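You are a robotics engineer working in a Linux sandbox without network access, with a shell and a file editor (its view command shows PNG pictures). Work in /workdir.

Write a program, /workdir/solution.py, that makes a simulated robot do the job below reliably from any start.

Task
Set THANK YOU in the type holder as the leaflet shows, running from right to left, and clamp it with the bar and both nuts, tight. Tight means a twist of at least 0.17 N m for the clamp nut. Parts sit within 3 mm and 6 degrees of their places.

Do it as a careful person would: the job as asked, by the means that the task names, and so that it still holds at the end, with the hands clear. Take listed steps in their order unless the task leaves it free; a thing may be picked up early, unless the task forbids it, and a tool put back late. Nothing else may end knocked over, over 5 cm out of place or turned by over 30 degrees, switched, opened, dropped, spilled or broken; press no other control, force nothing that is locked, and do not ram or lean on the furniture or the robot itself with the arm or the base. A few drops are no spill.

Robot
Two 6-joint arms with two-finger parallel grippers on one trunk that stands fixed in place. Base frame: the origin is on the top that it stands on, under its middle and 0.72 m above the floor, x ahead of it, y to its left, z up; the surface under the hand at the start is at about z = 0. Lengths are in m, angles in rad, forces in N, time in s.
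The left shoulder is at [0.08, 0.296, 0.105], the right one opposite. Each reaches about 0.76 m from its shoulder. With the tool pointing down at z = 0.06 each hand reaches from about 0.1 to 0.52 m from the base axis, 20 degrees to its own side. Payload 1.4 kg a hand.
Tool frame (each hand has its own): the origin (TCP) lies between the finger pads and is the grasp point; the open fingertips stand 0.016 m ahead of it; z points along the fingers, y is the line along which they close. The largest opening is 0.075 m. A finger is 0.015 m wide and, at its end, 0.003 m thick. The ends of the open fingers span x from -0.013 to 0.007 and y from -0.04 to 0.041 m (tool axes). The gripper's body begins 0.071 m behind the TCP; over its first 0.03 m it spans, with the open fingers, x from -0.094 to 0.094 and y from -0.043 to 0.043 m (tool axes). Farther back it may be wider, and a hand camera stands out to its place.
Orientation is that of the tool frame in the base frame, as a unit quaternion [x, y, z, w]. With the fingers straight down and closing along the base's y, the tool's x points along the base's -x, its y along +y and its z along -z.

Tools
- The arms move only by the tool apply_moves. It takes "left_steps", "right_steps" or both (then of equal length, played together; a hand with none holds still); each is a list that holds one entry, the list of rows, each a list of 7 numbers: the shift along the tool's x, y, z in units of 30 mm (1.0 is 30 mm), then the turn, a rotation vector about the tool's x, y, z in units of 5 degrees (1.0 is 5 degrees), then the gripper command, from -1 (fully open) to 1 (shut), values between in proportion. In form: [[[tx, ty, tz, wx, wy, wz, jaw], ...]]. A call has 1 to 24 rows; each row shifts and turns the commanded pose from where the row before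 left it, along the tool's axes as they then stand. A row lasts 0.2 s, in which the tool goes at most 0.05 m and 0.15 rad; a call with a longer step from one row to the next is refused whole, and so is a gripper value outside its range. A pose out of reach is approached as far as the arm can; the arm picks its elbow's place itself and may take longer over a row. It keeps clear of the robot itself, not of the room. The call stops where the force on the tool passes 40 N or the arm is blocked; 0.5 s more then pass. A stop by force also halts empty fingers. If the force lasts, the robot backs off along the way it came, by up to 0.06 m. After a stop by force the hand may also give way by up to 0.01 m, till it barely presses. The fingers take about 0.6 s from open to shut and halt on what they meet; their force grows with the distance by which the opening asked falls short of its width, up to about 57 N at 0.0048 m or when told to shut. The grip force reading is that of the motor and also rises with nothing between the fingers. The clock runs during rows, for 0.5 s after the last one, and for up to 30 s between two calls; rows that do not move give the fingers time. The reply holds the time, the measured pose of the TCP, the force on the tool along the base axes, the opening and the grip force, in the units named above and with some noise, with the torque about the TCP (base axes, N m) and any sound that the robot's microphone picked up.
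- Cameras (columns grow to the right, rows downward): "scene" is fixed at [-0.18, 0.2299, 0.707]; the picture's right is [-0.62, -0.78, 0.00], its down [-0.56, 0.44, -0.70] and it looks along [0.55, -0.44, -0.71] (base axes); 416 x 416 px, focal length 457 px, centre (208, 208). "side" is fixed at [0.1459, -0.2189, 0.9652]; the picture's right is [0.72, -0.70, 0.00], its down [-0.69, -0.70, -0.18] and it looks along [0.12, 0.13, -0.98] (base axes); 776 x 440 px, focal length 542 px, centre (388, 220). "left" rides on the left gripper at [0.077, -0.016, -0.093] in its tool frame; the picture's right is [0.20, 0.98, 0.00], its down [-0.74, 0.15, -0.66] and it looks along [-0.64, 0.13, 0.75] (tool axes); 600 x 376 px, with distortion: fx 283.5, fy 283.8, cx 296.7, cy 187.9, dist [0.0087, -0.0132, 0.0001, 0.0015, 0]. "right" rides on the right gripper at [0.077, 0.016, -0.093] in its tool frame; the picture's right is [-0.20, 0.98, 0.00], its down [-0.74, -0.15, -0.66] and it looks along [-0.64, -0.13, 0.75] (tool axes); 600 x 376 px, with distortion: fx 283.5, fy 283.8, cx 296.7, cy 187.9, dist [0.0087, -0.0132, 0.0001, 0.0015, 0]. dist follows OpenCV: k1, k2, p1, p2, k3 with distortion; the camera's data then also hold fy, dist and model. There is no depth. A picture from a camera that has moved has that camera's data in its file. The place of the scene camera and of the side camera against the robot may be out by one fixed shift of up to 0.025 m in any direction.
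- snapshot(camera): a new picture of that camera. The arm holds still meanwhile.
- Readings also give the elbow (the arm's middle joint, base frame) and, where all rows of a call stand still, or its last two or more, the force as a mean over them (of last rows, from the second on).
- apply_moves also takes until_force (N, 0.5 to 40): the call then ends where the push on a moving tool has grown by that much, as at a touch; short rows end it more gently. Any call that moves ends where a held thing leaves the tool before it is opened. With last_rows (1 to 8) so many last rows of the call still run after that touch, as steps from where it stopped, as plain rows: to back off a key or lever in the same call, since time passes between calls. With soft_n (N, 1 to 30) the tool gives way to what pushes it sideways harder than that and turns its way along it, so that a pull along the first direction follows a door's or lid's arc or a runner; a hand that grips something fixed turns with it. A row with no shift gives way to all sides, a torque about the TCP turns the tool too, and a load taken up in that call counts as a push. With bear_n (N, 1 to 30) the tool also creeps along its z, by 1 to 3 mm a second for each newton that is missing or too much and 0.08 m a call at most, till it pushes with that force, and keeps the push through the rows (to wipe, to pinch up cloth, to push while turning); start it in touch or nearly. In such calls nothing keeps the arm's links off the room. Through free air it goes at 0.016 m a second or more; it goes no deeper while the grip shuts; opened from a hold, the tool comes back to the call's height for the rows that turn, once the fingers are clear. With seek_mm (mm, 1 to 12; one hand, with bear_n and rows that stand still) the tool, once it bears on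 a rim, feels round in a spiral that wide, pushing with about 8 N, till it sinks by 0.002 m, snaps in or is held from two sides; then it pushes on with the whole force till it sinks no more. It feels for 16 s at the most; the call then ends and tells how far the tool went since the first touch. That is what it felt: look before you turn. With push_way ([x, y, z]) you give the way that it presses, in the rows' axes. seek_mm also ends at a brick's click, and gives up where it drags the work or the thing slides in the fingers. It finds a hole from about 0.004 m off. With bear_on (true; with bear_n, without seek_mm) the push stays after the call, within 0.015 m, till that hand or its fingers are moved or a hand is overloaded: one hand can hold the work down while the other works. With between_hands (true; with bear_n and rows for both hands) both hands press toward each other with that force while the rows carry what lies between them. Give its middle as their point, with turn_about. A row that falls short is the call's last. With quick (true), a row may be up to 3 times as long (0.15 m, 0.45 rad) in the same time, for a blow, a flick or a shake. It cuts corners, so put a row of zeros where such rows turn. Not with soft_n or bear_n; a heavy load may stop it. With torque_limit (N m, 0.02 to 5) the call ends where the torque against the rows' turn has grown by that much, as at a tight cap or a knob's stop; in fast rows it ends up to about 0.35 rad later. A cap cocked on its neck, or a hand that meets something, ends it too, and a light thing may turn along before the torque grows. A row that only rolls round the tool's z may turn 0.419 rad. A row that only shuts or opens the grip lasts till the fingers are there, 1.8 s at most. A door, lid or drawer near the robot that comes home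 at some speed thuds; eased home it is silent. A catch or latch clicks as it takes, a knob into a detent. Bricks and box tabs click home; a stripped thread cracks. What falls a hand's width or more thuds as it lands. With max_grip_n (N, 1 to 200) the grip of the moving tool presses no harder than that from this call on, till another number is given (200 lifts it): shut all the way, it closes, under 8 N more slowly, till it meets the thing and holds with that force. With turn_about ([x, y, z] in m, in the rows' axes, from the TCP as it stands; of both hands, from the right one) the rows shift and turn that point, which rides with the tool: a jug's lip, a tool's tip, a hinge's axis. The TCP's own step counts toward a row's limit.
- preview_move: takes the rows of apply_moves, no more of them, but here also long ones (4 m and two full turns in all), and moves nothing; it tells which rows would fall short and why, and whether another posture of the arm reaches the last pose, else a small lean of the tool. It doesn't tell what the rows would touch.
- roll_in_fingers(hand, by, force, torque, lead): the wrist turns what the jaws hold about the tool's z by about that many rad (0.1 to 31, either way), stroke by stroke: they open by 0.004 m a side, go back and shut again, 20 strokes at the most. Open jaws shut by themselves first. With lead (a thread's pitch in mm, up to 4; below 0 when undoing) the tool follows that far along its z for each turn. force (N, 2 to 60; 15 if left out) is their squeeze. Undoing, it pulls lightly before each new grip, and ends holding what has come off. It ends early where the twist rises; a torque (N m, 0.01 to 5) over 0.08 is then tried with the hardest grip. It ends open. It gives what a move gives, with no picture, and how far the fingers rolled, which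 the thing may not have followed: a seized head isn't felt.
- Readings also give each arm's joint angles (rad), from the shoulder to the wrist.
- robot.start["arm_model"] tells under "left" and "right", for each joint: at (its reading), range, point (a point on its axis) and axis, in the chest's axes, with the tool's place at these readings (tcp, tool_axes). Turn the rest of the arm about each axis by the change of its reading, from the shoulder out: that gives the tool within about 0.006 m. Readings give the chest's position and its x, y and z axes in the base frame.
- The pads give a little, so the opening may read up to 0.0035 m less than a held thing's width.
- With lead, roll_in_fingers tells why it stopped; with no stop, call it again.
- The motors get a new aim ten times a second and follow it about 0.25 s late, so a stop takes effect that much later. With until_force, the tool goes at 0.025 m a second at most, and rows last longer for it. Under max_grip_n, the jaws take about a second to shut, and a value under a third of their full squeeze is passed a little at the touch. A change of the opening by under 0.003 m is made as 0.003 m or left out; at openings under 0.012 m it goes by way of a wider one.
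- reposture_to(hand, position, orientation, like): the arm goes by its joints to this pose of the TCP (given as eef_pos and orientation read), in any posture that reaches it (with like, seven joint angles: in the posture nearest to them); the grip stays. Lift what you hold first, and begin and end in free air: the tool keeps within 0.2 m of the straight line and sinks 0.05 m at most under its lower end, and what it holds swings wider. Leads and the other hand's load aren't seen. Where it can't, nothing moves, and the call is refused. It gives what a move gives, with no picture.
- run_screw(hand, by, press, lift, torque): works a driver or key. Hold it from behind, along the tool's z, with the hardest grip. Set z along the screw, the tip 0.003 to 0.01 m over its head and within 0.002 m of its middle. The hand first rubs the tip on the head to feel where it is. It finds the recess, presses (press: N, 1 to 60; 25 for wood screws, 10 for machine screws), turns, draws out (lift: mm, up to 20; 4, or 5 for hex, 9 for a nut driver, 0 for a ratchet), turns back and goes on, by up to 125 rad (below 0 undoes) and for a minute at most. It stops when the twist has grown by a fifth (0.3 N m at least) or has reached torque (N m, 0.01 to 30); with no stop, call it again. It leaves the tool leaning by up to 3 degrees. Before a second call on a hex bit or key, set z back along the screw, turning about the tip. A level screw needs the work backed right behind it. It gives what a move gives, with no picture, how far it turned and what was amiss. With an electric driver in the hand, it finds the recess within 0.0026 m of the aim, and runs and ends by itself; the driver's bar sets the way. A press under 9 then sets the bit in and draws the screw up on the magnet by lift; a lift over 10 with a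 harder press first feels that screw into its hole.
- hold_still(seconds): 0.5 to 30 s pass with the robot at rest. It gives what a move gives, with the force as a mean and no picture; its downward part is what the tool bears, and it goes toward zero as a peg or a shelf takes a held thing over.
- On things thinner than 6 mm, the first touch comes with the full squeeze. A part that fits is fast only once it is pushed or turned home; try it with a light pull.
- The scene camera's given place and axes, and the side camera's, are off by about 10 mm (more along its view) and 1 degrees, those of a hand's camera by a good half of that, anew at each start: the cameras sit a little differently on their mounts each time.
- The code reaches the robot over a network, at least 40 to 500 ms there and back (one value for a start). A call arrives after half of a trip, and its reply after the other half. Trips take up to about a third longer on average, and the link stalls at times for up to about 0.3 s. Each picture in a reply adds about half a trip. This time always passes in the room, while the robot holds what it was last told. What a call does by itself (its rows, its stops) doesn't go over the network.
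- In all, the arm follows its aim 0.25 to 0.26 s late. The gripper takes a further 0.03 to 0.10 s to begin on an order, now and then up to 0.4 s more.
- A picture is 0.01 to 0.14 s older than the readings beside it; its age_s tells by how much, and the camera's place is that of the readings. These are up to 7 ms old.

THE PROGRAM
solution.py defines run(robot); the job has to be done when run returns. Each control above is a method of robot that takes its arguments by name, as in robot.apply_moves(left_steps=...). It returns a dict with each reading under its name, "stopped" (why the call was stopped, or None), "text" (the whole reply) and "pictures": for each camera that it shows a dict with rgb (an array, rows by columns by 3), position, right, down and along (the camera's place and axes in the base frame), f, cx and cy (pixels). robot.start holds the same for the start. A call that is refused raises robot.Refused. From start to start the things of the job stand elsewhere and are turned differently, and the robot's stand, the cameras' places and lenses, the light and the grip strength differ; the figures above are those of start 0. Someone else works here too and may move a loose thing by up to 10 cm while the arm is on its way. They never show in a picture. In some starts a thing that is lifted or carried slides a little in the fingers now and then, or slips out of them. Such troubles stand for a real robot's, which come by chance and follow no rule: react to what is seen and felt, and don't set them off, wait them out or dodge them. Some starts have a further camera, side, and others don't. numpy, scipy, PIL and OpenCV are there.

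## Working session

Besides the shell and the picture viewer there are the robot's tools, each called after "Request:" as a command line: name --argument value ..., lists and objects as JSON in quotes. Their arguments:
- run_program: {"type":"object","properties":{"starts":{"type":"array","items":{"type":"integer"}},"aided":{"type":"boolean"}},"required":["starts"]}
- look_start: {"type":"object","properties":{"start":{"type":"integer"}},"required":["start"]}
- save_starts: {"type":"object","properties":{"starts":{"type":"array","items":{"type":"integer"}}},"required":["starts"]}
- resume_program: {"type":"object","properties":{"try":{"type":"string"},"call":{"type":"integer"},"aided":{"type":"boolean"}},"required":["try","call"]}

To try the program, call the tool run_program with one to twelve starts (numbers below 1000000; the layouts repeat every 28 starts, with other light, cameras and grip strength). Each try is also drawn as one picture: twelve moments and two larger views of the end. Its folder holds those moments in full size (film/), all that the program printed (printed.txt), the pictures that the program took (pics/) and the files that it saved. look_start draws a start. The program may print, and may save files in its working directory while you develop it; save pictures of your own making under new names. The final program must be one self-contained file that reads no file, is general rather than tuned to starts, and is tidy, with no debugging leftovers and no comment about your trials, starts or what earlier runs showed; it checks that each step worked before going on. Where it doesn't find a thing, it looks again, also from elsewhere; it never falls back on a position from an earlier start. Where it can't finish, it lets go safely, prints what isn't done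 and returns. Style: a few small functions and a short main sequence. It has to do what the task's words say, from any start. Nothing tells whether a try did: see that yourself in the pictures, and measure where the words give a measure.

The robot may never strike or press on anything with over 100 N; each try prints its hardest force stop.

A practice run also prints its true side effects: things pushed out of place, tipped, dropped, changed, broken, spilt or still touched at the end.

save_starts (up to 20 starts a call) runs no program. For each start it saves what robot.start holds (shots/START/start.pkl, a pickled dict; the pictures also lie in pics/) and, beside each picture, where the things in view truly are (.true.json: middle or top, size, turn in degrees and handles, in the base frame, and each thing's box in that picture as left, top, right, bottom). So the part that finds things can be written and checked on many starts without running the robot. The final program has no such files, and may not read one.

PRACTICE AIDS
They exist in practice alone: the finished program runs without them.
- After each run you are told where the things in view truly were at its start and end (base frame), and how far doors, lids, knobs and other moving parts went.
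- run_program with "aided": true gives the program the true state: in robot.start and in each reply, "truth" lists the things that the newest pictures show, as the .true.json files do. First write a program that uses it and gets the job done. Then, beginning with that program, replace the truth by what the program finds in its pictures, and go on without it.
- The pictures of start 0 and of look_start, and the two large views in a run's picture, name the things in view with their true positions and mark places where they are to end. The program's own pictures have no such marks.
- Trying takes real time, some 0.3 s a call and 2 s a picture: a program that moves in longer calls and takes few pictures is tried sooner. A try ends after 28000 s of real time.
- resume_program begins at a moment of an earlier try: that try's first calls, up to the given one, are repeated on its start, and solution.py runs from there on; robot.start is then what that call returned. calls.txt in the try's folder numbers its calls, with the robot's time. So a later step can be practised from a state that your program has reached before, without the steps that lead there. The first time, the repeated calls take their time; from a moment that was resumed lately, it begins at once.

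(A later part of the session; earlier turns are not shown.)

```bash
cd /workdir; grep -h RESULT runs/033*/out.txt | awk '{n[$3]++; s[$3]+=$4; if($4==1){z[$3]+=$6}} END{for(k in n) print k, s[k]"/"n[k], z[k]/s[k]}' | sort; cat src/a_geometry.py src/c_arm.py
```

```text
A 26/32 21.7923
B 28/32 22.45
C 31/32 21.2387
D 32/34 20.9312
E 32/32 21.0625
F 21/32 20.8048
"""Set THANK YOU in the type holder and clamp it with the bar and both nuts.

All poses are 4x4 matrices in the holder's frame: the origin lies on the table under the
holder's middle, x runs to the right along the slot, y away from the robot, z up. The hand
camera is located against the mat and the holder in every picture, which also calibrates
the arm; parts are found by fitting their edges.
"""
import contextlib
import copy
import functools
import itertools

import cv2
import numpy as np
from scipy.linalg import hadamard
from scipy.spatial import ConvexHull
from scipy.spatial.transform import Rotation

MM = 0.001
DEG = np.pi / 180
EX, EY, EZ = np.eye(3)


class Failure(Exception):
    """The job can't be finished."""


class Trouble(Failure):
    """A step did not work out, but may be tried again."""


# ---------------------------------------------------------------- poses and solids

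def unit(v):
    return v / (np.linalg.norm(v, axis=-1, keepdims=True) + 1e-12)


def frame(turn=(0, 0, 0), place=(0, 0, 0)):
    """Poses from rotation vectors and positions."""
    turn, place = np.broadcast_arrays(np.asarray(turn, float), np.asarray(place, float))
    pose = np.zeros(turn.shape[:-1] + (4, 4))
    pose[..., :3, :3] = Rotation.from_rotvec(np.array(turn).reshape(-1, 3)).as_matrix().reshape(turn.shape + (3,))
    pose[..., :3, 3], pose[..., 3, 3] = place, 1
    return pose


def from_axes(x, z, place=(0, 0, 0)):
    """Poses with the given z axis and the x axis nearest to the given one."""
    x, z, place = np.broadcast_arrays(np.asarray(x, float), unit(np.asarray(z, float)), place)
    y = unit(np.cross(z, x))
    pose = frame(place=place)
    pose[..., :3, :3] = np.stack([np.cross(y, z), y, z], -1)
    return pose


def inv(pose):
    return np.linalg.inv(pose)


def carry(pose, points):
    return np.asarray(points) @ pose[..., :3, :3].swapaxes(-1, -2) + pose[..., None, :3, 3]


def gap(a, b):
    """Shift and rotation vector that lead from pose b to pose a."""
    turn = a[..., :3, :3] @ b[..., :3, :3].swapaxes(-1, -2)
    turn = Rotation.from_matrix(turn.reshape(-1, 3, 3)).as_rotvec().reshape(turn.shape[:-1])
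    return np.concatenate([a[..., :3, 3] - b[..., :3, 3], turn], -1)


def nudge(pose, step):
    """The inverse of gap: shift a pose and turn it about its own origin."""
    moved = frame(step[..., 3:]) @ pose
    moved[..., :3, 3] = pose[..., :3, 3] + step[..., :3]
    return moved


def shifted(pose, shift):
    return frame(place=shift) @ pose


def heading(angle):
    return np.stack([np.cos(angle), np.sin(angle), np.zeros_like(angle)], -1)


def grid(*axes):
    return np.stack(np.meshgrid(*axes, indexing='ij'), -1).reshape(-1, len(axes)).astype(float)


def outline(x, y, z):
    """The closed, counter-clockwise corner list of a level rectangle."""
    return np.array([[x[i], y[j], z] for i, j in ((0, 0), (1, 0), (1, 1), (0, 1), (0, 0))], float)


def along(lines, step):
    """Evenly spaced points and their directions on polylines, as an (n, 2, 3) array."""
    samples = []
    for line in lines:
        for a, b in itertools.pairwise(np.asarray(line, float)):
            n = max(1, round(np.linalg.norm(b - a) / step))
            samples += [(a + (b - a) * (k + .5) / n, unit(b - a)) for k in range(n)]
    return np.array(samples)


class Solid:
    """A convex body."""

    def __init__(self, corners):
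        self.corners = np.asarray(corners, float)
        planes = np.unique(ConvexHull(self.corners).equations.round(6) + 0., axis=0)
        self.normals, self.offsets = planes[:, :3], planes[:, 3]

    def moved(self, pose):
        return Solid(carry(pose, self.corners))

    def distance(self, points):
        """A lower bound of the distance, negative inside."""
        return (points @ self.normals.T + self.offsets).max(-1)

    def hides(self, points, eye, grow):
        """Whether the body, grown by a margin, stands between the points and the eye."""
        near = points @ self.normals.T + self.offsets - grow
        far = (eye @ self.normals.T + self.offsets - grow)[..., None, :]
        cross = near / np.where(near == far, 1e-12, near - far)
        return np.where(near > 0, np.where(far < near, cross, 2), 0).max(-1) < np.where(far > 0, np.where(near > 0, 0, cross), 1).min(-1)


def box(x, y, z):
    return Solid(grid(x, y, z))


# ---------------------------------------------------------------- the work place and the hand

MAT_X, MAT_Y, MAT_Z = (-.2692, .2694), (-.0797, .1692), .008
HOLDER_X, HOLDER_Y, HOLDER_Z = (-.1221, .1221), (-.0381, .0381), .030
SLOT_X, SLOT_Y, SLOT_Z = (-.0739, .0739), (-.01435, .0092), .021
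MAT, HOLDER = box(MAT_X, MAT_Y, (0, MAT_Z)), box(HOLDER_X, HOLDER_Y, (MAT_Z, HOLDER_Z))
MAT_EDGES = along([outline(MAT_X, MAT_Y, MAT_Z)], .005)
HOLDER_EDGES = along([outline(HOLDER_X, HOLDER_Y, HOLDER_Z)[::-1]], .003)
SLOT_EDGES = along([outline(SLOT_X, SLOT_Y, HOLDER_Z)], .002)
MAT_LINES = along([[(x, -.075, MAT_Z), (x, .165, MAT_Z)] for x in .0195 + .0254 * np.arange(-11, 10)] +
                  [[(-.265, y, MAT_Z), (.265, y, MAT_Z)] for y in .0075 + .0254 * np.arange(-3, 7)], .008)

OPEN = .075
TIP, FRONT = .016, .0065
FINGER_OUTER = MM * np.array([(6.5, 3.22, 15), (6.5, 5.18, 4), (6.5, 6.96, -6), (6.5, 9.59, -15),
                              (6.5, 15.85, -30), (6.5, 20.83, -42)])
FINGER_INNER = MM * np.array([(6.5, 0, 16), (-4.7, 0, 16), (-23.73, .47, -5), (-43.55, 1.55, -30)])
FINGER = [MM * np.array(part) for part in (
    [(6.5, 0, 16), (-4.7, 0, 16), (6.5, 3, 16), (-4.7, 3, 16), (6.5, 1, -10), (6.5, 7.7, -10), (-27.7, .7, -10), (-27.7, 7.7, -10)],
    [(6.5, 1, -10), (6.5, 7.7, -10), (-27.7, .7, -10), (-27.7, 7.7, -10), (6.5, 3, -48), (6.5, 24.5, -48), (-62, 3, -48), (-62, 24.5, -48)],
    [(6.5, 3, -48), (6.5, 25.5, -48), (-94, 3, -52), (-94, 25.5, -52), (6.5, 3, -71), (6.5, 25.5, -71), (-94, 3, -71), (-94, 25.5, -71)])]
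PALM = box((-.094, .016), (-.065, .065), (-.105, -.0635))


def both_fingers(points, width):
    return [points * [1, side, 1] + [0, side * width / 2, 0] for side in (1, -1)]


def hand_solids(width):
    return [Solid(corners) for part in FINGER for corners in both_fingers(part, width)] + [PALM]


# ---------------------------------------------------------------- the arm

BAND = DEG * np.array([.35, 1.1, .8, .78, .78, .65])
PLAY = DEG * np.array([.16, .05, .03, .09, .14, .06])
LEADS, JERK = np.outer([-1, 1], BAND + PLAY), .2 * DEG
SOME_JOINTS = grid(*[(0, 1)] * 6)[1:]
SPREAD = np.ravel([[.025, .025, .008, .015, .015, .03],  # the base's pose
                   [.02, .02, .02, .06, .06, .06],  # the joints' offsets
                   [.0008] * 6,  # their play
                   [.001, .001, .001, .003, .003, .003],  # the hand's pose on the wrist
                   [.012, .012, .006, .012, .012, .012],  # the drift of the outstretched arm
                   [.0012] * 6])  # the joints' passing errors
NO_DRIFT = np.zeros(6)


def strayed(joints, drift):
    """How the arm departs from its model as the elbow straightens."""
    step = drift / (1 + (joints[..., 2:3] / .65) ** 4)
    return frame(step[..., 3:], step[..., :3])


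class Chain:
    """The nominal kinematics of an arm in the robot's frame."""

    def __init__(self, start, side):
        model, chest = start['arm_model'][side], np.array(start['chest position'])
        self.rest, self.limits, points, axes = (np.delete(np.array(model[key], float), 2, 0)
                                                for key in ('at', 'range', 'point', 'axis'))
        self.points, self.axes = points + chest, unit(axes)
        self.home = from_axes(model['tool_axes'][0], model['tool_axes'][2], model['tcp'] + chest)

    def links(self, joints):
        turns = frame(self.axes * (joints - self.rest)[..., None]) @ frame(place=-self.points)
        turns[..., :3, 3] += self.points
        return np.stack(list(itertools.accumulate(np.moveaxis(turns, -3, 0), np.matmul)), -3)

    def forward(self, joints):
        return self.links(joints)[..., -1, :, :] @ self.home

    def inverse(self, goals, seed=None, drift=NO_DRIFT):
        """Joint angles for tool poses, and how far they stay from their limits (negative: no solution)."""
        if seed is None:
            out = goals[..., :3, 3] - .19 * goals[..., :3, 2] - .044 * goals[..., :3, 0] - self.points[0]
            seed = [0, .2, 1.5, 1.2, 1.57, 0] + np.arctan2(out[..., 1:2], out[..., :1]) * self.axes[0, 2] * np.eye(6)[0]
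            near = inv(self.forward(seed)) @ goals
            seed[..., 5] = np.arctan2(near[..., 1, 0], near[..., 0, 0]) * np.sign(self.axes[5] @ self.home[:3, 2])
        joints = np.broadcast_to(seed, goals.shape[:-2] + (6,))
        for _ in range(14):
            links = self.links(joints)
            pose = links[..., -1, :, :] @ self.home
            miss = gap(goals, strayed(joints, drift) @ pose)
            if np.abs(miss).max(initial=0) < 1e-6:
                break
            axes = (links[..., :3, :3] @ self.axes[..., None])[..., 0]
            slope = twist_rows(axes, carry(links, self.points[:, None])[..., 0, :], pose[..., None, :3, 3])[..., [3, 4, 5, 0, 1, 2]]
            step = np.linalg.solve(slope @ slope.swapaxes(-1, -2) + 1e-5 * np.eye(6), slope @ miss[..., None])[..., 0]
            joints = joints + step * .5 / np.maximum(.5, np.abs(step).max(-1, keepdims=True))
        room = np.minimum(joints - self.limits[:, 0] - [0, 0, .25, 0, .3, 0], self.limits[:, 1] - joints).min(-1)
        return joints, np.where(np.abs(miss).max(-1) < 1e-4, room, -1)


class Arm:
    """An arm with its camera, calibrated in the holder's frame as it goes."""

    def __init__(self, robot, side, holder):
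        self.robot, self.side, self.chain = robot, side, Chain(robot.start, side)
        self.base, self.state, self.doubt = inv(holder), 0 * SPREAD, np.diag(SPREAD ** 2)
        self.nominal = self.mount = inv(self.chain.home) @ View(robot.start['pictures'][side]).read
        self.reply, self.joints, self.lag = robot.start, self.chain.rest, np.zeros(6)
        self.aim, self.seen, self.opening, self.adrift = self.chain.rest, self.chain.rest, OPEN, True
        self.leads, self.walls = LEADS, []

    def reading(self, name):
        return np.array(self.reply[f'{self.side}_{name}'])

    @property
    def width(self):
        return float(self.reading('gripper_width'))

    def ends(self, state):
        return nudge(self.base, state[..., :6]), frame(state[..., 21:24], state[..., 18:21])

    def bend(self, state, lag):
        """The links' angles less the motors'."""
        return state[..., 6:12] + state[..., 30:] - lag * (PLAY + state[..., 12:18])

    def tool_at(self, joints, lag=0, state=None):
        state = self.state if state is None else state
        (base, flange), angles = self.ends(state), joints + self.bend(state, lag)
        return base @ strayed(angles, state[..., 24:30]) @ self.chain.forward(angles) @ flange

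    @property
    def tool(self):
        return self.tool_at(self.joints, self.lag)

    def solve(self, tools, seed=None):
        """Motor angles for true tool poses, and their room to the limits."""
        base, flange = self.ends(self.state)
        joints = self.chain.inverse(inv(base) @ tools @ inv(flange), seed, self.state[24:30])[0] - self.bend(self.state, 0)
        miss = np.abs(gap(self.tool_at(joints), tools)).max(-1)
        return joints, np.where(miss < 1e-4, self.chain.inverse(self.chain.forward(joints), joints)[1], -1)

    def track(self, joints):
        self.lag = np.clip(self.lag + (joints - self.joints) / PLAY, -1, 1)
        self.joints = joints

    def call(self, name, **arguments):
        try:
            self.reply = getattr(self.robot, name)(**arguments)
        except self.robot.Refused as refusal:
            raise Trouble(f'a move is refused ({refusal})') from None
        self.track(np.delete(self.reading('joint angles'), 2))

    def rows(self, aims):
        """The rows of a move that takes the motors' aims through the given angles."""
        poses = self.chain.forward(np.vstack([self.aim, aims]))
        rows = gap(inv(poses[:-1]) @ poses[1:], np.eye(4)) / np.repeat([.03, 5 * DEG], 3)
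        return np.c_[rows, np.full(len(rows), 1 - 2 * self.opening / OPEN)]

    def between(self, aims, pace=1.):
        """Joint angles a row apart, on straight lines through the given ones."""
        steps = []
        for a, b in itertools.pairwise([self.aim, *aims]):
            probe = self.chain.forward(np.linspace(a, b, 17))
            speed = np.linalg.norm(gap(probe[1:], probe[:-1]).reshape(16, 2, 3), axis=2) / [.045, .14]
            steps += list(np.linspace(a, b, int(16 * speed.max() / pace) + 2)[1:])
        return steps

    def allows(self, goals, then=()):
        """Whether the arm can go through the postures, and then to some near ones, without meeting the robot."""
        self.anchor()
        steps = self.between(goals)
        rows = self.rows([part[-1] for part in np.array_split(steps, min(24 - len(then), len(steps)))] + list(then))
        with contextlib.suppress(self.robot.Refused):
            return 'every row is in reach' in self.robot.preview_move(**{f'{self.side}_steps': [rows.tolist()]})['text']
        return False

    def play(self, aims, pace=1., **options):
        """Send the motors' aims through the given angles and let the arm settle."""
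        rows = self.rows(self.between(aims, pace) + 3 * [aims[-1]])
        for part in np.array_split(rows, -(-len(rows) // 24)):
            self.call('apply_moves', **{f'{self.side}_steps': [part.tolist()]}, **options)
            cut = self.reply['stopped'] or next((key for key in self.reply if 'out of reach' in key), None)
            if cut:
                self.aim, self.adrift = self.joints, True
                raise Trouble(cut)
        self.aim = aims[-1]

    def grip(self, opening, force=200):
        """Work the fingers. The arm may relax meanwhile, so its commanded pose is not known afterwards."""
        self.anchor()
        self.opening = opening
        with contextlib.suppress(Trouble):
            self.play([self.aim], max_grip_n=force)
        self.aim, self.adrift = self.joints, True

    def jump(self, joints):
        """Go to a posture by the joints, if that can be done."""
        pose = self.chain.forward(joints)
        with contextlib.suppress(Trouble):
            self.call('reposture_to', hand=self.side, position=pose[:3, 3].tolist(), like=np.insert(joints, 2, 0).tolist(),
                      orientation=Rotation.from_matrix(pose[:3, :3]).as_quat().tolist())
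            self.aim, self.adrift = joints, False

    def anchor(self):
        """After a call was cut short, make the commanded pose known again."""
        if self.adrift:
            self.jump(self.joints)

    @property
    def posture(self):
        """The joint angles, less the play that the last move has taken up."""
        return self.joints + self.bend(self.state, self.lag) - self.bend(self.state, 0)

    def swing(self, *goals, free=True, **options):
        """Move through postures, leading each motor by its friction; moves in free air tell how much that is."""
        self.anchor()
        aims, lead = [], self.aim - self.posture
        for a, b in itertools.pairwise([self.posture, *goals]):
            ways = np.array([a - b, b - a]) > .05 * DEG
            lead, before = np.select(ways, self.leads, lead), lead
            aims += [a + lead, b + lead][int(np.all(lead == before)):]
        self.play(aims, **options)
        if free:
            lesson = (.25 * ways + .2 * ways.any(0)) * np.clip(b - self.posture, -.8 * DEG, .8 * DEG)
            self.leads = np.clip(LEADS + .98 * (self.leads - LEADS) + lesson, LEADS - 1.3 * DEG, LEADS + 1.3 * DEG)

    def postures(self, tools):
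        joints, room = self.solve(np.asarray(tools), self.joints)
        if np.any(room < 0):
            raise Trouble('a pose is out of reach')
        return joints

    def follow(self, *tools):
        """Go gently through tool poses at which the hand may touch something."""
        self.swing(*self.postures(tools), free=False, pace=.3)

    def slopes(self, posture):
        """How the tool moves with each joint."""
        return gap(self.tool_at(posture + 1e-5 * np.eye(6)), self.tool_at(posture)) / 1e-5

    def reach(self, tool, leeway, patience=3):
        """Bring the tool near a pose in free air. The joints jerk, so as few as possible do the correcting."""
        self.swing(self.postures(tool))
        for tries in range(patience + 8):
            print('  miss', gap(self.tool, tool) * np.repeat([1000, 57.3], 3))  #DEV
            miss = gap(tool, self.tool) / leeway
            if np.linalg.norm(miss) < 1 + .3 * max(0, tries - patience):
                break
            slopes = self.slopes(self.posture) / leeway * SOME_JOINTS[..., None]
            steps = np.linalg.solve(slopes @ slopes.swapaxes(1, 2) + np.eye(6) / (3 * DEG) ** 2, slopes @ miss[:, None])
            left = ((miss - (steps * slopes).sum(1)) ** 2).sum(1) + ((slopes * JERK) ** 2).sum((1, 2))
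            self.swing(self.posture + steps[left.argmin(), :, 0])

    def snapshot(self):
        view = View(self.robot.snapshot(camera=self.side)['pictures'][self.side], self.width)
        self.track(self.chain.inverse(view.read @ inv(self.nominal), self.joints)[0])
        view.joints, view.lag, view.mount = self.joints, self.lag, self.mount
        return view

    def predict(self, view):
        """Set a view's pose from the calibration; gives that pose's slope by the calibration's terms."""
        poses = self.tool_at(view.joints, view.lag, self.state + 1e-6 * np.eye(37, 36, -1)) @ self.mount
        view.pose, view.mount = poses[0], self.mount
        return gap(poses[1:], poses[0]).T / 1e-6

    def locate(self, view):
        """Fit a view to the mat and the holder, and learn from it if enough of their edges are found."""
        keep = np.r_[np.ones(30), np.full(6, np.exp(-np.abs(view.joints - self.seen).max() / .3 - .1))]
        self.state, self.seen = self.state * keep, view.joints
        self.doubt = self.doubt * np.outer(keep, keep) + np.diag((1 - keep ** 2) * SPREAD ** 2)
        slope = self.predict(view)
        stiffness = inv(slope @ self.doubt @ slope.T + np.diag(np.repeat([.1 * MM, .0003], 3) ** 2))
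        expected, fits = view.pose, []
        for reaches, trust in (((6, 2.5), 1), ((20, 11, 6, 2.5), .1), ((50, 35, 20, 11, 6, 2.5), .005)):
            support, information = align(view, expected, trust * stiffness, reaches)
            fits.append((support - .04 * len(fits), view.pose, information + (1 - trust) * stiffness))
            if support > .56:
                break
        view.support, view.pose, information = max(fits, key=lambda fit: fit[0])
        if view.support < LOCATED:
            view.pose = expected
            return view
        view.note = 1 - np.argmax([fit[0] for fit in fits]), gap(view.pose, expected)  #DEV
        gain = self.doubt @ slope.T @ stiffness
        self.state = self.state + gain @ gap(view.pose, expected)
        self.doubt = self.doubt - gain @ (inv(stiffness) - inv(information)) @ gain.T
        return view

    def anneal(self, views, state):
        """Fit the calibration to some views, from a first guess. Gives the share of edges found, and the result."""
        stiffness, self.state = np.diag(SPREAD ** -2), state
        for reach in (90, 70, 50, 35, 25, 16, 11, 8, 5, 4):
            found = []
            for view in views:
                slope = self.predict(view)
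                rows, places, strengths = landmarks(view, reach)
                found.append((rows @ slope, places, strengths))
            step, _, support = settle(*map(np.concatenate, zip(*found)), np.geomspace(reach / 2, reach / 4, 4), stiffness,
                                      -stiffness @ self.state, .1)
            self.state = self.state + step
        return support.mean(), self.state

    def calibrate(self, views):
        """Find the camera's mount, the arm's base and the joints' offsets from a few views of the mat."""
        self.mount = find_mount(views, self.nominal)
        guesses = np.vstack([0 * SPREAD, *[side * np.diag(SPREAD)[[0, 1, 9]] for side in (1, -1)]])
        fits = [self.anneal(views, guess) for guess in guesses]
        print(np.array([fit[0] for fit in fits]))  #DEV
        self.state = max(fits, key=lambda fit: fit[0])[1]
        if np.median([self.locate(view).support for view in views]) < LOCATED:
            raise Trouble('the mat is not recognised')
```

```bash
cd /workdir; cat src/d_motion.py src/f_grips.py
```

```text
# ---------------------------------------------------------------- moving and looking

SAFE_Z = .062
RESTS = [box((x - .004, x + .004), (.095, .145), (MAT_Z, .018)) for x in (-.07, .07)]
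STUD_X, STUD_Y, STUD_Z = (.104, -.104), -.022, .042
STUDS = [box((x - .003, x + .003), (STUD_Y - .003, STUD_Y + .003), (HOLDER_Z, STUD_Z)) for x in STUD_X]
WRIST = [box((-.01, .105), (-.005, .04), (-.135, -.088)), box((-.09, 0), (-.045, .045), (-.27, -.105))]


def down(yaw, pitch=0., roll=0.):
    """Tool poses with the fingers down and the camera looking along a heading."""
    yaw, pitch, roll = (np.asarray(angle)[..., None] for angle in (yaw, pitch, roll))
    return frame(yaw * EZ) @ np.diag([-1., 1, -1, 1]) @ frame(pitch * EY) @ frame(roll * EX)


def lifted(tools, height):
    """Tool poses drawn upward, in the plane of the fingers."""
    closing = tools[..., :3, 1]
    return shifted(tools, unit(EZ - closing * closing[..., 2:]) * height)


def leaflet(left=-.33, right=.3):
    return Solid([(x, y, z) for x in (left, right) for y, z in ((.209, 0), (.4, .265), (.42, 0))])


def furniture(arm):
    """The robot's pole and the arm's own foot."""
    base, foot = arm.ends(arm.state)[0], arm.chain.points[0] * (1 - EZ)
    ring = heading(np.arange(12) * np.pi / 6)
    return [Solid(carry(base, np.vstack([ring * radius, ring * radius + height * EZ]) + place))
            for place, radius, height in ((0, .055, .045), (0, .043, .12), (0, .028, .8), (foot, .045, .15))]


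def hull(arm, load=()):
    """Points that span the hand and its load, in the tool frame."""
    return np.vstack([solid.corners for solid in hand_solids(max(arm.opening, arm.width)) + WRIST] + list(load))


def aloft(arm, tools, load=(), height=SAFE_Z):
    """Whether the hand and its load are above all parts and off the tall things."""
    points = carry(tools, hull(arm, load))
    return (points[..., 2].min(-1) > height) & np.all([solid.distance(points).min(-1) > .008 for solid in arm.walls], 0)


def raised(arm, joints, load=()):
    """The nearest posture above the given one from which the arm can travel."""
    tool = arm.tool_at(joints)
    rise = max(0, SAFE_Z + .01 - carry(tool, hull(arm, load))[:, 2].min())
    out = unit((tool[:3, 3] - carry(arm.base, arm.chain.points)[0]) * (1 - EZ))
    steps = [np.r_[rise * EZ, np.cross(out, EZ) * lean] for lean in np.arange(0, 25, 3) * DEG]
    options, room = arm.solve(nudge(np.tile(tool, (len(steps), 1, 1)), np.array(steps)), joints)
    return options[np.argmax(np.minimum(room, .02))] if room.max() > 0 else joints


def route(arm, goal, load=(), then=()):
    """Postures that lead to a goal over all that lies on the table; none if it or those after it can't be reached."""
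    start, end = raised(arm, arm.joints, load), raised(arm, goal, load)
    middle = arm.solve(shifted(down(np.pi / 2), [0, -.03, .13]))[0]
    for blend in (0, .25, .5, .75, 1):
        vias = [np.r_[(posture + blend * (middle - posture))[:5], posture[5]] for posture in (start, end)]
        way = [start, *vias, end]
        path = np.concatenate([np.linspace(a, b, 12)[1:-1] for a, b in itertools.pairwise(way) if np.any(a != b)] + [vias])
        if (blend == 1 or aloft(arm, arm.tool_at(path), load, SAFE_Z - .008).all()) and arm.allows([*way, goal], then):
            return [*way, goal]
    return []


def approach(arm, tools, height, load=()):
    """Travel to a height over the first of some tool poses that the arm can come down to; gives its index."""
    for margin, (index, tool) in itertools.product((1.4, .5), enumerate(tools)):
        (hover, low), room = arm.solve(np.stack([lifted(tool, height), tool]))
        about = low + margin * BAND * np.sign(low - hover) * hadamard(8)[:, 1:7]
        if room.min() > 0 and (way := route(arm, hover, load, about)):
            arm.swing(*way)
            return index
    raise Trouble('there is no way to a pose')


def viewpoints(arm, targets, distance, step):
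    """Postures from which the camera sees one of the targets just ahead of the fingers."""
    turns = down(*(grid(np.arange(0, 360, step), [-18, 5, 28], [-25, 0, 25]) * DEG).T)
    rays = [(-.42, 0, .91)] + [(-.5, side, 1.03) for side in (-.4, 0, .4)] * (len(targets) < 5)
    spots = arm.mount[:3, 3] + distance * np.array(rays)
    tools = (frame(place=targets)[:, None, None] @ turns[:, None] @ frame(place=-spots)).reshape(-1, 4, 4)
    tools = tools[aloft(arm, tools, height=.05)]
    joints, room = arm.solve(tools)
    return joints[room > .06], tools[room > .06]


def choose_views(arm, targets, cells, distance, count, known=()):
    """Postures that show the cells well and from different sides, in a short order."""
    joints, tools = viewpoints(arm, targets, distance, 20 if len(targets) < 5 else 40)
    if not len(joints):
        return []
    lens = View(arm.robot.start['pictures'][arm.side])
    lens.pose, lens.mount = arm.mount, arm.mount

    def worth(tool):
        pixels = lens.project(carry(inv(tool), cells))
        rays = cells - (tool @ arm.mount)[..., None, :3, 3]
        sharp = np.minimum(1, distance / np.linalg.norm(rays, axis=-1)) ** 3 * -unit(rays)[..., 2]
        return sharp * lens.sample(cv2.erode(lens.field('free'), np.ones((25, 25)), borderValue=0), pixels), unit(rays)

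    def served(gains, rays, gain, ray):
        return gains * (1 - gain * (.45 + .55 * np.exp(-np.linalg.norm(rays - ray, axis=-1) / .5)))

    gains, rays = worth(tools)
    gains *= (1 - .8 * (1 + tools[:, 2, 2]))[:, None]
    for view in known:
        gains = served(gains, rays, *worth(view.tool))
    chosen, order = [], [arm.joints]
    for _ in range(min(count, len(joints))):
        best = (gains.sum(1) / (1 + .1 * np.abs(joints - arm.joints).max(1))).argmax()
        gains = served(gains, rays, *worth(tools[best]))
        chosen.append(joints[best])
    while chosen:
        order.append(chosen.pop(np.argmin(np.abs((chosen - order[-1]) * [3, 3, 3, 1, 1, 1]).max(1))))
    return order[1:]


def look(arm):
    return arm.locate(arm.snapshot())


def take_views(arm, postures):
    views = []
    for posture in postures:
        with contextlib.suppress(Trouble):
            if way := route(arm, posture):
                arm.swing(*way)
                views.append(look(arm))
    if len(views) < 2:
        raise Trouble('the arm gets to no place to look from')
    return views


def park(arm):
    """Lean the idle arm back, so that its hand clears the leaflet, and turn it away."""
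    for turn, lean in ((arm.joints[0], -.8), (-.8, -.8), (-1.4, -.3)):
        arm.jump(np.r_[turn, lean, arm.chain.rest[2:]])


def prepare(robot):
    """Park the left arm and calibrate the right one over the mat."""
    pictures = robot.start['pictures']
    holder = find_mat([pictures[name] for name in ('scene', 'side') if name in pictures])
    park(Arm(robot, 'left', holder))
    arm, views = Arm(robot, 'right', holder), []
    for x, y, yaw in ((.17, -.07, 90), (.1, -.02, 30), (-.05, -.02, 20), (-.12, -.07, 90), (-.1, .04, 165), (.08, .01, 130)):
        joints, room = arm.solve(shifted(down(yaw * DEG + np.array([0, -.3, .3, -.6])), [x, y, .12]))
        with contextlib.suppress(Trouble):
            if room.max() > .03:
                arm.swing(joints[np.argmax(room > .03)])
                views.append(arm.snapshot())
    arm.calibrate(views)
    arm.walls = [leaflet(), *furniture(arm)]
    return arm, views


# ---------------------------------------------------------------- grips and their planning

PINCH = .012 * EZ
PAD = MM * grid([-3.5, -.5, 2.5, 5.5], [0], [9, 12, 15])
SLACK = 5 * MM
HOVER = .028


def skin(solid, step):
    """Points on a solid's corners and on the lines between them."""
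    return np.vstack([solid.corners, along(list(itertools.combinations(solid.corners, 2)), step)[:, 0]])


def thinned(points, step):
    return points[np.unique((points / step).round(), axis=0, return_index=True)[1]]


FINGER_SKIN = np.vstack([thinned(skin(Solid(part), step), step) for part, step in zip(FINGER, (.004, .011, .016))])
BODY_SKIN = np.vstack([thinned(skin(solid, .016), .016 + .02 * i) for i, solid in enumerate([PALM, *WRIST])])
HAND_SKIN = np.vstack([*both_fingers(FINGER_SKIN, 0), BODY_SKIN])
HAND_DOUBT = .025 * np.linalg.norm(HAND_SKIN - PINCH, axis=1, keepdims=True) * EZ
HAND_SIDE = np.repeat([.5, -.5, 0], [len(FINGER_SKIN), len(FINGER_SKIN), len(BODY_SKIN)])[:, None] * EY


def hand_points(tools, widths):
    return carry(tools, HAND_SKIN + HAND_SIDE * np.reshape(widths, (-1, 1, 1)))


def clear_of(solids, tools, width):
    points = carry(tools, np.vstack(both_fingers(FINGER_SKIN[FINGER_SKIN[:, 2] > -.02], width)))
    return np.min([solid.distance(points).min(1) for solid in solids], 0)


class Relief:
    """The heights of solids on a millimetre grid, widened by several margins."""

    SIZE, MARGINS = 1200, (1, 2, 4, 7)

    def __init__(self, solids):
        heights = np.zeros((self.SIZE, self.SIZE), np.float32)
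        for solid in solids:
            i, j = np.mgrid[tuple(map(slice, self.cells(solid.corners.min(0)), np.add(self.cells(solid.corners.max(0)), 1)))]
            points = np.dstack([i - self.SIZE / 2, j - self.SIZE / 2, 0 * i]) * MM
            roof = solid.normals[:, 2] > 1e-3
            points[..., 2] = ((points @ solid.normals[roof].T + solid.offsets[roof]) / -solid.normals[roof, 2]).min(-1)
            heights[i, j] = np.maximum(heights[i, j], points[..., 2] * (solid.distance(points) < .3 * MM))
        self.layers = np.dstack([cv2.dilate(heights, cv2.getStructuringElement(cv2.MORPH_ELLIPSE, (2 * m + 1, 2 * m + 1)))
                                 for m in self.MARGINS])

    def cells(self, points):
        return tuple(np.clip(np.round(points[..., k] / MM).astype(int) + self.SIZE // 2, 0, self.SIZE - 1) for k in (0, 1))

    def headroom(self, points):
        """For each margin, how far a set of points stays above the solids."""
        return (points[..., 2:] - self.layers[self.cells(points)]).min(-2)


def pinches(shape, seats, width, pitches, offsets, heights):
    """Grips in a shape's frame: tool poses, widths and the cost of a poor hold.

    The fingers close along the y axis of a seat, at offsets along its x axis. They go as far down
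    its z axis as the shape allows, and stay some heights above that.
    """
    local = frame(place=np.outer(offsets, EX) * MM)[:, None] @ down(0., np.array(pitches) * DEG) @ frame(place=-PINCH)
    tools = (seats[:, None] @ local.reshape(-1, 4, 4)).reshape(-1, 4, 4)
    ups = np.repeat(seats[:, :3, 2], len(tools) // len(seats), 0) * MM

    def free(tools):
        return np.minimum(*[clear_of(shape.solids, tools, width + 2 * slack) for slack in (1.2 * MM, SLACK)]) > 1.1 * MM

    for _ in range(8):
        tools = shifted(tools, .5 * ups * ~free(tools)[:, None])
    tools = np.concatenate([shifted(tools, height * ups) for height in heights])
    cover = np.any([solid.distance(carry(tools, PAD)) < .3 * MM for solid in shape.solids], 0).mean(1)
    good = (cover > .3) & free(tools)
    return tools[good], np.full(good.sum(), width), 3 * (1 - cover[good]) ** 2


def seats(yaws, place, roll=0):
    """Seats for grips at a place in millimetres, rolled about the shape's x axis."""
    return frame(roll * DEG * EX, np.array(place) * MM) @ frame(np.outer(yaws, EZ) * DEG)


@functools.cache
def grips_of(shape):
    if shape is NUT:
        kinds = [(seats(range(0, 360, 15), (0, 0, 6)), 2 * NUT_RADIUS, range(-70, 71, 10), (-2, 0, 2), (0, 1, 2, 3))]
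    elif shape is BAR:
        pitches, offsets = range(-40, 41, 10), (0, -20, 20, -40, 40)
        kinds = [(seats((0, 180), (0, 0, 9.6)), .006, pitches, offsets, (0, 1.4))]
        for roll in (22, 30, 38, 46):
            width = .015 * np.cos(roll * DEG) + .012 * np.sin(roll * DEG)
            kinds += [(seats((0, 180), (0, -4.5 * side, 6), roll * side), width, pitches, offsets, (-1, 0, 1)) for side in (1, -1)]
    else:
        around, top = range(0, 360, 8), 20 if shape is SPACER else 23
        kinds = [(seats((0, 180), (0, 2.5, 14.8)), .018, range(0, 360, 6), np.linspace(-4.4, 4.4, 9), (0, 1.7)),
                 (seats((90, 270), (0, 2.5, 6.5)), shape.width, around, (-2.5, 0, 2.5), (0, 5, 9.5)),
                 (seats((0, 180), (0, 2.5, top / 2), 90), top * MM, around, (-3.5, -2, 0, 2, 3.5), (0,))]
    return [np.concatenate(column) for column in zip(*[pinches(shape, *kind) for kind in kinds])]


def fit_for_work(shape, tools, margin, beside):
    """Which grips let a part be put into its final place, perhaps beside another type."""
    square = np.abs(tools[:, 1, 1]) > .98
    if shape is NUT:
        return (tools[:, 2, 2] < -.99) & (np.linalg.norm(tools[:, :2, 3], axis=1) < .004 - margin) & (tools[:, 2, 3] < .0215 - margin)
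    if shape is BAR:
        return square & (tools[:, 2, 2] < -.85) & (np.abs(tools[:, 0, 3] + PINCH[2] * tools[:, 0, 2]) < .03)
    neighbour, rim = box((shape.width / 2, .03), (-.0095, .0145), (0, .023)), box((-.2, .2), (-.1, .1), (0, .0102))
    return square & (tools[:, 2, 2] < -.8) & (clear_of([rim, neighbour][:1 + beside], tools, .018) > margin)


def effort(arm, tools, widths, relief):
    """How awkward it is to bring the open hand to poses; infinite where it can't be done."""
    cost = np.full(len(tools), np.inf)
    able = np.flatnonzero(tools[:, 2, 2] < -.5)
    headroom = relief.headroom(hand_points(tools[able], widths[able] + 2 * SLACK) - HAND_DOUBT)
    able, headroom = able[headroom[:, 0] > 0], headroom[headroom[:, 0] > 0]
    if len(able):
        room = arm.solve(np.stack([tools[able], lifted(tools[able], HOVER)]))[1].min(0)
        tight = np.clip(1 - headroom / .003, 0, 1) @ [1, 1.5, .8, .7] + 3 * np.maximum(0, 1 - room / .2)
        lean = np.linalg.norm(tools[able, :2, 2], axis=1)
        cost[able] = np.where(room > .04, tight + 1.5 * lean + 5 * lean ** 3, np.inf)
    return cost


class Stop:
    """A way to set a part down in between: the pose it comes to rest in and those it may be released in."""

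    def __init__(self, shape, turn, place):
        upright = turn[2, 2] > .99
        count, angles = {NUT: (6, (20, 40)), BAR: (2, (15, 30))}.get(shape, (4, (13,) * int(upright)))
        leans = np.vstack([0 * EX, *[angle * DEG * heading(np.arange(count) * 2 * np.pi / count) for angle in angles]])
        self.pose, self.releases = grounded(shape, turn, place), grounded(shape, turn @ frame(leans), place)
        self.penalties, self.rest = np.linalg.norm(leans, axis=1) / max(angles, default=1) * 1.5 / DEG, np.inf

    def efforts(self, arm, tools, widths, relief):
        return np.array([effort(arm, pose @ tools, widths, relief) for pose in self.releases]) + self.penalties[:, None]


def weigh_stops(stops, efforts, holds, final):
    """The cost of getting a part to its place from each grip, by way of as many stops as it takes."""
    onward = final
    for _ in range(3):
        for stop, costs in zip(stops, efforts):
            stop.rest = 4 + (costs[0] + holds + onward).min()
        onward = np.min([final] + [costs.min(0) + stop.rest for stop, costs in zip(stops, efforts)], 0)
    return onward
```

```bash
cd /workdir; cat src/g_bench.py src/h_hands.py
```

```text
# ---------------------------------------------------------------- what lies on the table

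FIXED = [HOLDER, *RESTS, *STUDS]
TABLE = grid(np.arange(-.32, .33, .03), np.arange(-.23, .22, .03), [.015])


def apart(a, b):
    return np.linalg.norm((np.asarray(a) - b)[..., :2], axis=-1)


class Bench:
    """The arm and what it knows of the parts: those still loose, those in place and the one in the hand."""

    def __init__(self, arm):
        self.arm, self.loose, self.placed, self.surveys = arm, [], [], 0
        self.held = self.grip = self.goals = None
        self.doubtful = []  # places that may not be free
        self.spoilt = []  # tool poses at which a grasp failed

    @property
    def carried(self):
        """The pose of the held part."""
        return self.arm.tool @ inv(self.grip)

    def solids(self, but=None):
        return FIXED + [solid for part in self.loose + self.placed if part is not but for solid in part.solids]

    def relief(self, but=None):
        return Relief([MAT, *self.solids(but), *self.arm.walls])

    def survey(self, views=()):
        """Look over the whole table, each time from other places and a little farther out."""
        arm, scale = self.arm, [1 + .09 * (self.surveys % 3)] * 2 + [1]
        targets = grid(np.linspace(-.27, .27, 7), np.linspace(-.17, .17, 5), [.015]) * scale
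        views = [*views, *take_views(arm, choose_views(arm, targets, TABLE * scale, .21, 22 - len(views), views))]
        self.surveys += 1
        arm.walls[0] = find_leaflet(views)
        if all(part.shape is not BAR for part in self.placed):
            self.loose = [part for part in self.loose if part.shape is not BAR] + [find_bar(views, FIXED, arm.walls)]
        self.scan(views, np.zeros(3), 1)
        self.loose.sort(key=lambda part: -part.score)

    def scan(self, views, middle, radius):
        """Recognise anew the small parts that lie about a place."""
        known = [part for part in self.loose if part.shape is not BAR and apart(part.middle, middle) < radius]
        tried = [part.middle for part in known if self.examine(part.middle, views, part)]
        for _ in range(2):
            places = suspects(views, self.solids(), self.arm.walls)
            for place in places[apart(places, middle) < radius][:25]:
                if all(apart(place, other) > .008 for other in tried) and all(apart(place, part.middle) > .016 for part in self.loose):
                    tried.append(place)
                    self.examine(place, views)

    def examine(self, place, views, former=None):
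        """Note the part that the views show at a place, if any, instead of a former one."""
        solids = self.solids(former)
        views = nearest_views(views, place, solids)
        if len(views) < 2:
            return False
        part = recognise(place, views, solids + [MAT])
        self.loose = [other for other in self.loose if other is not former]
        found = part.score > 22 and part.support > .51 and all(solid.distance(part.middle) > 2.5 * MM for solid in solids[1:])
        if found or former: print('examine', found, former and former.shape.name, part.shape.name, part.middle * 1000, round(np.arccos(min(1, part.pose[2, 2])) / DEG), round(part.score), round(part.support, 2), len(views))  #DEV
        if found:
            self.loose.append(part)
        elif former:
            self.doubtful.append(place)
        return found

    def inspect(self, part):
        """Look at a loose part's place from several sides and note what is there now."""
        arm, long = self.arm, part.shape is BAR
        targets = carry(part.pose, part.shape.middle + np.outer([-.09, 0, .09] if long else [0], EX))
        cells = (targets[:, None] + grid([-.02, 0, .02], [-.02, 0, .02], [0])).reshape(-1, 3)
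        views = take_views(arm, choose_views(arm, targets, cells, .17, 4 if long else 3))
        if not long:
            self.scan(views, part.middle, .06)
        else:
            self.loose.remove(part)
            bar = fit_bar(part.pose @ frame(place=BAR.middle), views, self.solids())
            print('inspect bar', gap(bar.pose, part.pose) * np.repeat([1000, 57.3], 3), round(bar.score), round(bar.support, 2))  #DEV
            self.loose += [bar] * bool(bar.support > .45)

    def candidates(self, shape):
        kinds = [shape] + sorted(UNREAD * (shape.name in LETTERS), key=lambda kind: abs(kind.width - shape.width))
        return sorted((part for kind in kinds for part in self.loose if part.shape is kind), key=lambda part: ground(part.middle) <= MAT_Z)

    def find(self, shape):
        """A loose part of a shape, or else a type that can't be read as it lies, just seen from close by."""
        for _ in range(5):
            count = len(self.loose)
            for part in self.candidates(shape)[:1]:
                with contextlib.suppress(Trouble):
                    self.inspect(part)
                for found in self.candidates(shape):
                    if apart(found.middle, part.middle) < .06:
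                        return found
            if len(self.loose) < count or not self.candidates(shape):
                self.survey()
        raise Failure(f'the {shape.name} is not found')

    def sight(self, part, view):
        """Correct a part's pose by a close view."""
        turns = nudge(np.tile(part.pose, (7, 1, 1)), np.outer(np.arange(-3, 4) * 6 * DEG * (part.shape is not NUT), np.eye(6)[5]))
        poses = search(part.shape, turns, grid(*[np.arange(-8, 9) * MM] * 2, [0]), [view], 2)
        found = refine(part.shape, np.vstack([poses, part.pose[None]]), [view], self.solids(part), LEVEL if view.support > LOCATED else LOOSE)[0]
        print('sight', part.shape.name, gap(found.pose, part.pose) * np.repeat([1000, 57.3], 3), round(found.score), round(found.support, 2), round(view.support, 2))  #DEV
        if found.support < .45:
            raise Trouble(f'the {part.shape.name} is not where it was')
        part.pose = found.pose

    def free_places(self, part):
        """Places on the mat with room around them, the best first; for the bar, its rests."""
        if part.shape is BAR:
            return [np.array([0, .12, .018])]
        places = grid(np.arange(-.24, .241, .01), np.arange(-.06, .15, .01), [MAT_Z])
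        room = np.min([solid.distance(places + .006 * EZ) for solid in self.solids(part)] +
                      [np.maximum(apart(places, place) - .015, .02) for place in self.doubtful], 0)
        costs = .05 * apart(places, [0, 0, 0]) - np.minimum(room, .045)
        return places[distinct(frame(place=places / 15), costs, 3)]

    def release(self, pose):
        """Note that the held part has left the hand, about at a pose."""
        part, self.held = self.held, None
        part.pose = pose
        self.loose.insert(0, part)
        return part

    def accept(self, part):
        self.loose.remove(part)
        self.placed.append(part)


# ---------------------------------------------------------------- picking and placing

ROUGHLY, CLOSELY = MM * np.array([[2.5, 2.5, 3, 30, 30, 30], [1.2, 1.2, 1, 25, 25, 25]])
FIRM, SLID, TURNED = MM * np.array([[.8, .3, .1, 10, 12, 10], [.2, .3, 2, 10, 80, 10], [1, .5, .7, 30, 80, 30]])


def check_hold(bench):
    """Look at the held part and correct the tool's pose on it, allowing for a slide in the fingers."""
    arm, shape, pose = bench.arm, bench.held.shape, inv(bench.grip)
    view = copy.copy(look(arm))
    view.pose = view.mount

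    def fit(across, outward, pitches, spread):
        steps = grid(across, [0], outward, [0], pitches, [0]) * np.repeat([MM, DEG], 3)
        return refine(shape, frame(steps[:, 3:], steps[:, :3] + PINCH) @ shifted(pose, -PINCH), [view], [], spread, (3, 2))[0]

    found = fit([-.8, 0, .8], [0], [0], FIRM)
    moved = max(fit(np.arange(-6, 7, 1.5), [0], [0], FIRM), fit([0], range(-4, 9, 2), range(-27, 28, 9), SLID), key=lambda part: part.score)
    scores = round(found.score), round(moved.score), 'MOVED' * int(moved.score > 1.45 * found.score + 3)  #DEV
    if moved.score > 1.45 * found.score + 3:
        found = refine(shape, moved.pose[None], [view], [], TURNED)[0]
    print('hold', shape.name, gap(found.pose, pose) * np.repeat([1000, 57.3], 3), *scores[:2], round(found.support, 2), arm.width, scores[2])  #DEV
    if arm.width < 2 * MM or found.support < .3:
        raise Trouble(f'the {shape.name} is not in the hand')
    bench.grip = inv(found.pose)


def grasp(bench, part, grips, openings):
    """Pick a part up by the first of some grips that the arm gets to. The fingers centre it and square it."""
    arm = bench.arm
    arm.opening = openings[0]
    try:
        chosen = approach(arm, part.pose @ grips, HOVER)
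    except Trouble:
        bench.spoilt += list(part.pose @ grips)
        raise
    grip, arm.opening = grips[chosen], openings[chosen]
    bench.spoilt.append(part.pose @ grip)
    for height, leeway in ((.012, ROUGHLY), (0, CLOSELY)):
        bench.sight(part, look(arm))
        arm.reach(lifted(part.pose @ grip, height), leeway)
    arm.grip(0)
    bench.loose.remove(part)
    error = gap(inv(part.pose @ grip) @ arm.tool, np.eye(4)) * [1, 0, 1, 0, 1, 0]
    bench.held, bench.grip = part, grip @ frame(error[3:], error[:3])
    arm.follow(shifted(arm.tool, HOVER * EZ))
    check_hold(bench)
    bench.spoilt.pop()


def carry_over(bench, poses, height):
    """Bring the held part to a height over the first of some poses that the arm gets to; gives its index."""
    return approach(bench.arm, poses @ bench.grip, height, [carry(inv(bench.grip), bench.held.shape.corners)])


def let_go(bench, pose, slack=4 * MM):
    """Open the fingers a little and draw them off the part, which is left at a pose."""
    bench.arm.grip(bench.arm.width + 2 * slack)
    part = bench.release(pose)
    bench.arm.follow(lifted(bench.arm.tool, HOVER))
    return part


class Plan:
    """The ways to get a part to one of its goals from each grip, directly or by stops for a new grip."""

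    def __init__(self, bench, part, goals):
        self.bench, self.part, self.goals = bench, part, goals
        self.grips, self.widths, self.holds = grips_of(part.shape)
        self.relief, self.places, self.stops, self.efforts = bench.relief(part), list(bench.free_places(part)), [], []
        self.onward = self.final = self.finishing(self.grips, self.widths, 1.5 * MM).min(0)

    def finishing(self, grips, widths, margin):
        """For each goal and grip, the effort of bringing the part into all of the goal's poses."""
        arm, fit = self.bench.arm, fit_for_work(self.part.shape, grips, margin, bool(self.bench.placed))
        costs, relief = np.full((len(self.goals), len(grips)), np.inf), Relief(arm.walls)
        costs[:, fit] = np.max([[effort(arm, pose @ grips[fit], widths[fit], relief) for pose in goal] for goal in self.goals], 1)
        return costs + 5 * grips[:, 0, 2] ** 2

    def extend(self):
        """Take the stops at one more place into account."""
        shape, place = self.part.shape, self.places.pop(0)
        rests = shape.rests[:1 if self.part.pose[2, 2] > .7 or shape is BAR else 4]
        yaws = {BAR: (0, 180), NUT: range(0, 360, 60)}.get(shape, range(0, 360, 30))
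        self.stops += [Stop(shape, frame(yaw * DEG * EZ) @ rest, place) for rest in rests for yaw in yaws]
        self.efforts += [stop.efforts(self.bench.arm, self.grips, self.widths, self.relief) for stop in self.stops[len(self.efforts):]]
        self.onward = weigh_stops(self.stops, self.efforts, self.holds, self.final)

    def first_grips(self, directly):
        """The best grips on the part as it lies, and how wide to open for them: less where room is short."""
        taking = np.array([effort(self.bench.arm, self.part.pose @ self.grips, self.widths - less, self.relief) + less / (1.5 * MM)
                           for less in (0, SLACK)]) + self.holds
        for tool in self.bench.spoilt:
            taking += 3 * np.exp(-np.sum((gap(self.part.pose @ self.grips, tool) / np.repeat([.01, .25], 3)) ** 2, 1))
        while self.places and np.isfinite(taking).any() and (taking + self.onward).min() > (14 if self.stops else 5.5 * directly):
            self.extend()
        costs = taking.min(0) + self.onward
        print('plan', self.part.shape.name, len(self.stops), costs.min().round(1), taking[:, costs.argmin()], 'tool z', (self.part.pose @ self.grips[costs.argmin()])[:3, 2], self.grips[costs.argmin()][:3, 3] * 1000)  #DEV
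        best = distinct(self.grips, costs, 14)
        if not best:
            raise Trouble(f'there is no way to grip the {self.part.shape.name}')
        return self.grips[best], (self.widths + SLACK * (2 - taking.argmin(0)))[best]

    def next_stops(self):
        """The best poses to release the held part in, and those that it comes to rest in."""
        arm, costs = self.bench.arm, []
        while True:
            costs += [stop.efforts(arm, self.bench.grip[None], np.array([arm.width]), self.relief)[:, 0] for stop in self.stops[len(costs):]]
            totals = np.array([cost + min(stop.rest, 50) for stop, each in zip(self.stops, costs) for cost in each])
            if not self.places or totals.min(initial=np.inf) < 14:
                break
            self.extend()
        poses = np.array([(release, stop.pose) for stop in self.stops for release in stop.releases])
        return poses[distinct(poses[:, 0], totals, 8)].swapaxes(0, 1)


def set_down(bench, plan):
    """Put the held part down where it can be gripped better."""
    arm, (releases, rests) = bench.arm, plan.next_stops()
    best = carry_over(bench, releases, .02)
    print('set_down', best, releases[best][:3, 3] * 1000, releases[best][:3, 2], (releases[best] @ bench.grip)[:3, 2])  #DEV
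    with contextlib.suppress(Trouble):
        check_hold(bench)
    arm.reach(shifted(releases[best], .005 * EZ) @ bench.grip, ROUGHLY)
    if gap(bench.carried, releases[best])[2] > .011:
        bench.doubtful.append(releases[best][:3, 3])
        raise Trouble('something is in the way')
    arm.follow(shifted(releases[best], -2 * MM * EZ) @ bench.grip)
    let_go(bench, rests[best])


def fetch(bench, shape, goals):
    """Get a part into the hand so that it can be put at one of the goals, regripping as needed.

    A goal is a list of poses that the part has to take. Gives the first pose of the goal chosen.
    """
    bench.goals = goals
    for _ in range(7):
        part = bench.find(shape)
        plan = Plan(bench, part, goals)
        grasp(bench, part, *plan.first_grips(part.shape is shape))
        costs = plan.finishing(bench.grip[None], np.array([bench.arm.width]), 0)[:, 0]
        if part.shape is shape and costs.min() < min([np.inf] + [stop.rest + 2 for stop in plan.stops]):
            return goals[costs.argmin(), 0]
        set_down(bench, plan)
    raise Trouble(f'the {shape.name} could not be gripped well')


def rise(arm):
    with contextlib.suppress(Trouble):
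        arm.swing(raised(arm, arm.joints), free=False, pace=.4)


def recover(bench):
    """After a mishap, put down what is in the hand, or note where it was lost, and get the hand clear."""
    arm, part = bench.arm, bench.held
    for _ in range(3):
        if bench.held and arm.width > 2 * MM:
            rise(arm)
            with contextlib.suppress(Trouble):
                set_down(bench, Plan(bench, part, bench.goals))
    if arm.opening == 0:
        arm.grip(max(arm.width, .02) + 2 * SLACK)
    if bench.held:
        place = bench.carried[:3, 3]
        bench.release(grounded(part.shape, bench.carried, np.r_[place[:2], ground(place)]))
    rise(arm)


def attempt(step, bench, *arguments):
    """Do a step, starting it anew after a mishap."""
    for tries_left in range(4, -1, -1):
        try:
            return step(bench, *arguments)
        except Trouble as trouble:
            print(f'{step.__name__}: {trouble}')
            recover(bench)
            if not tries_left:
                raise
```

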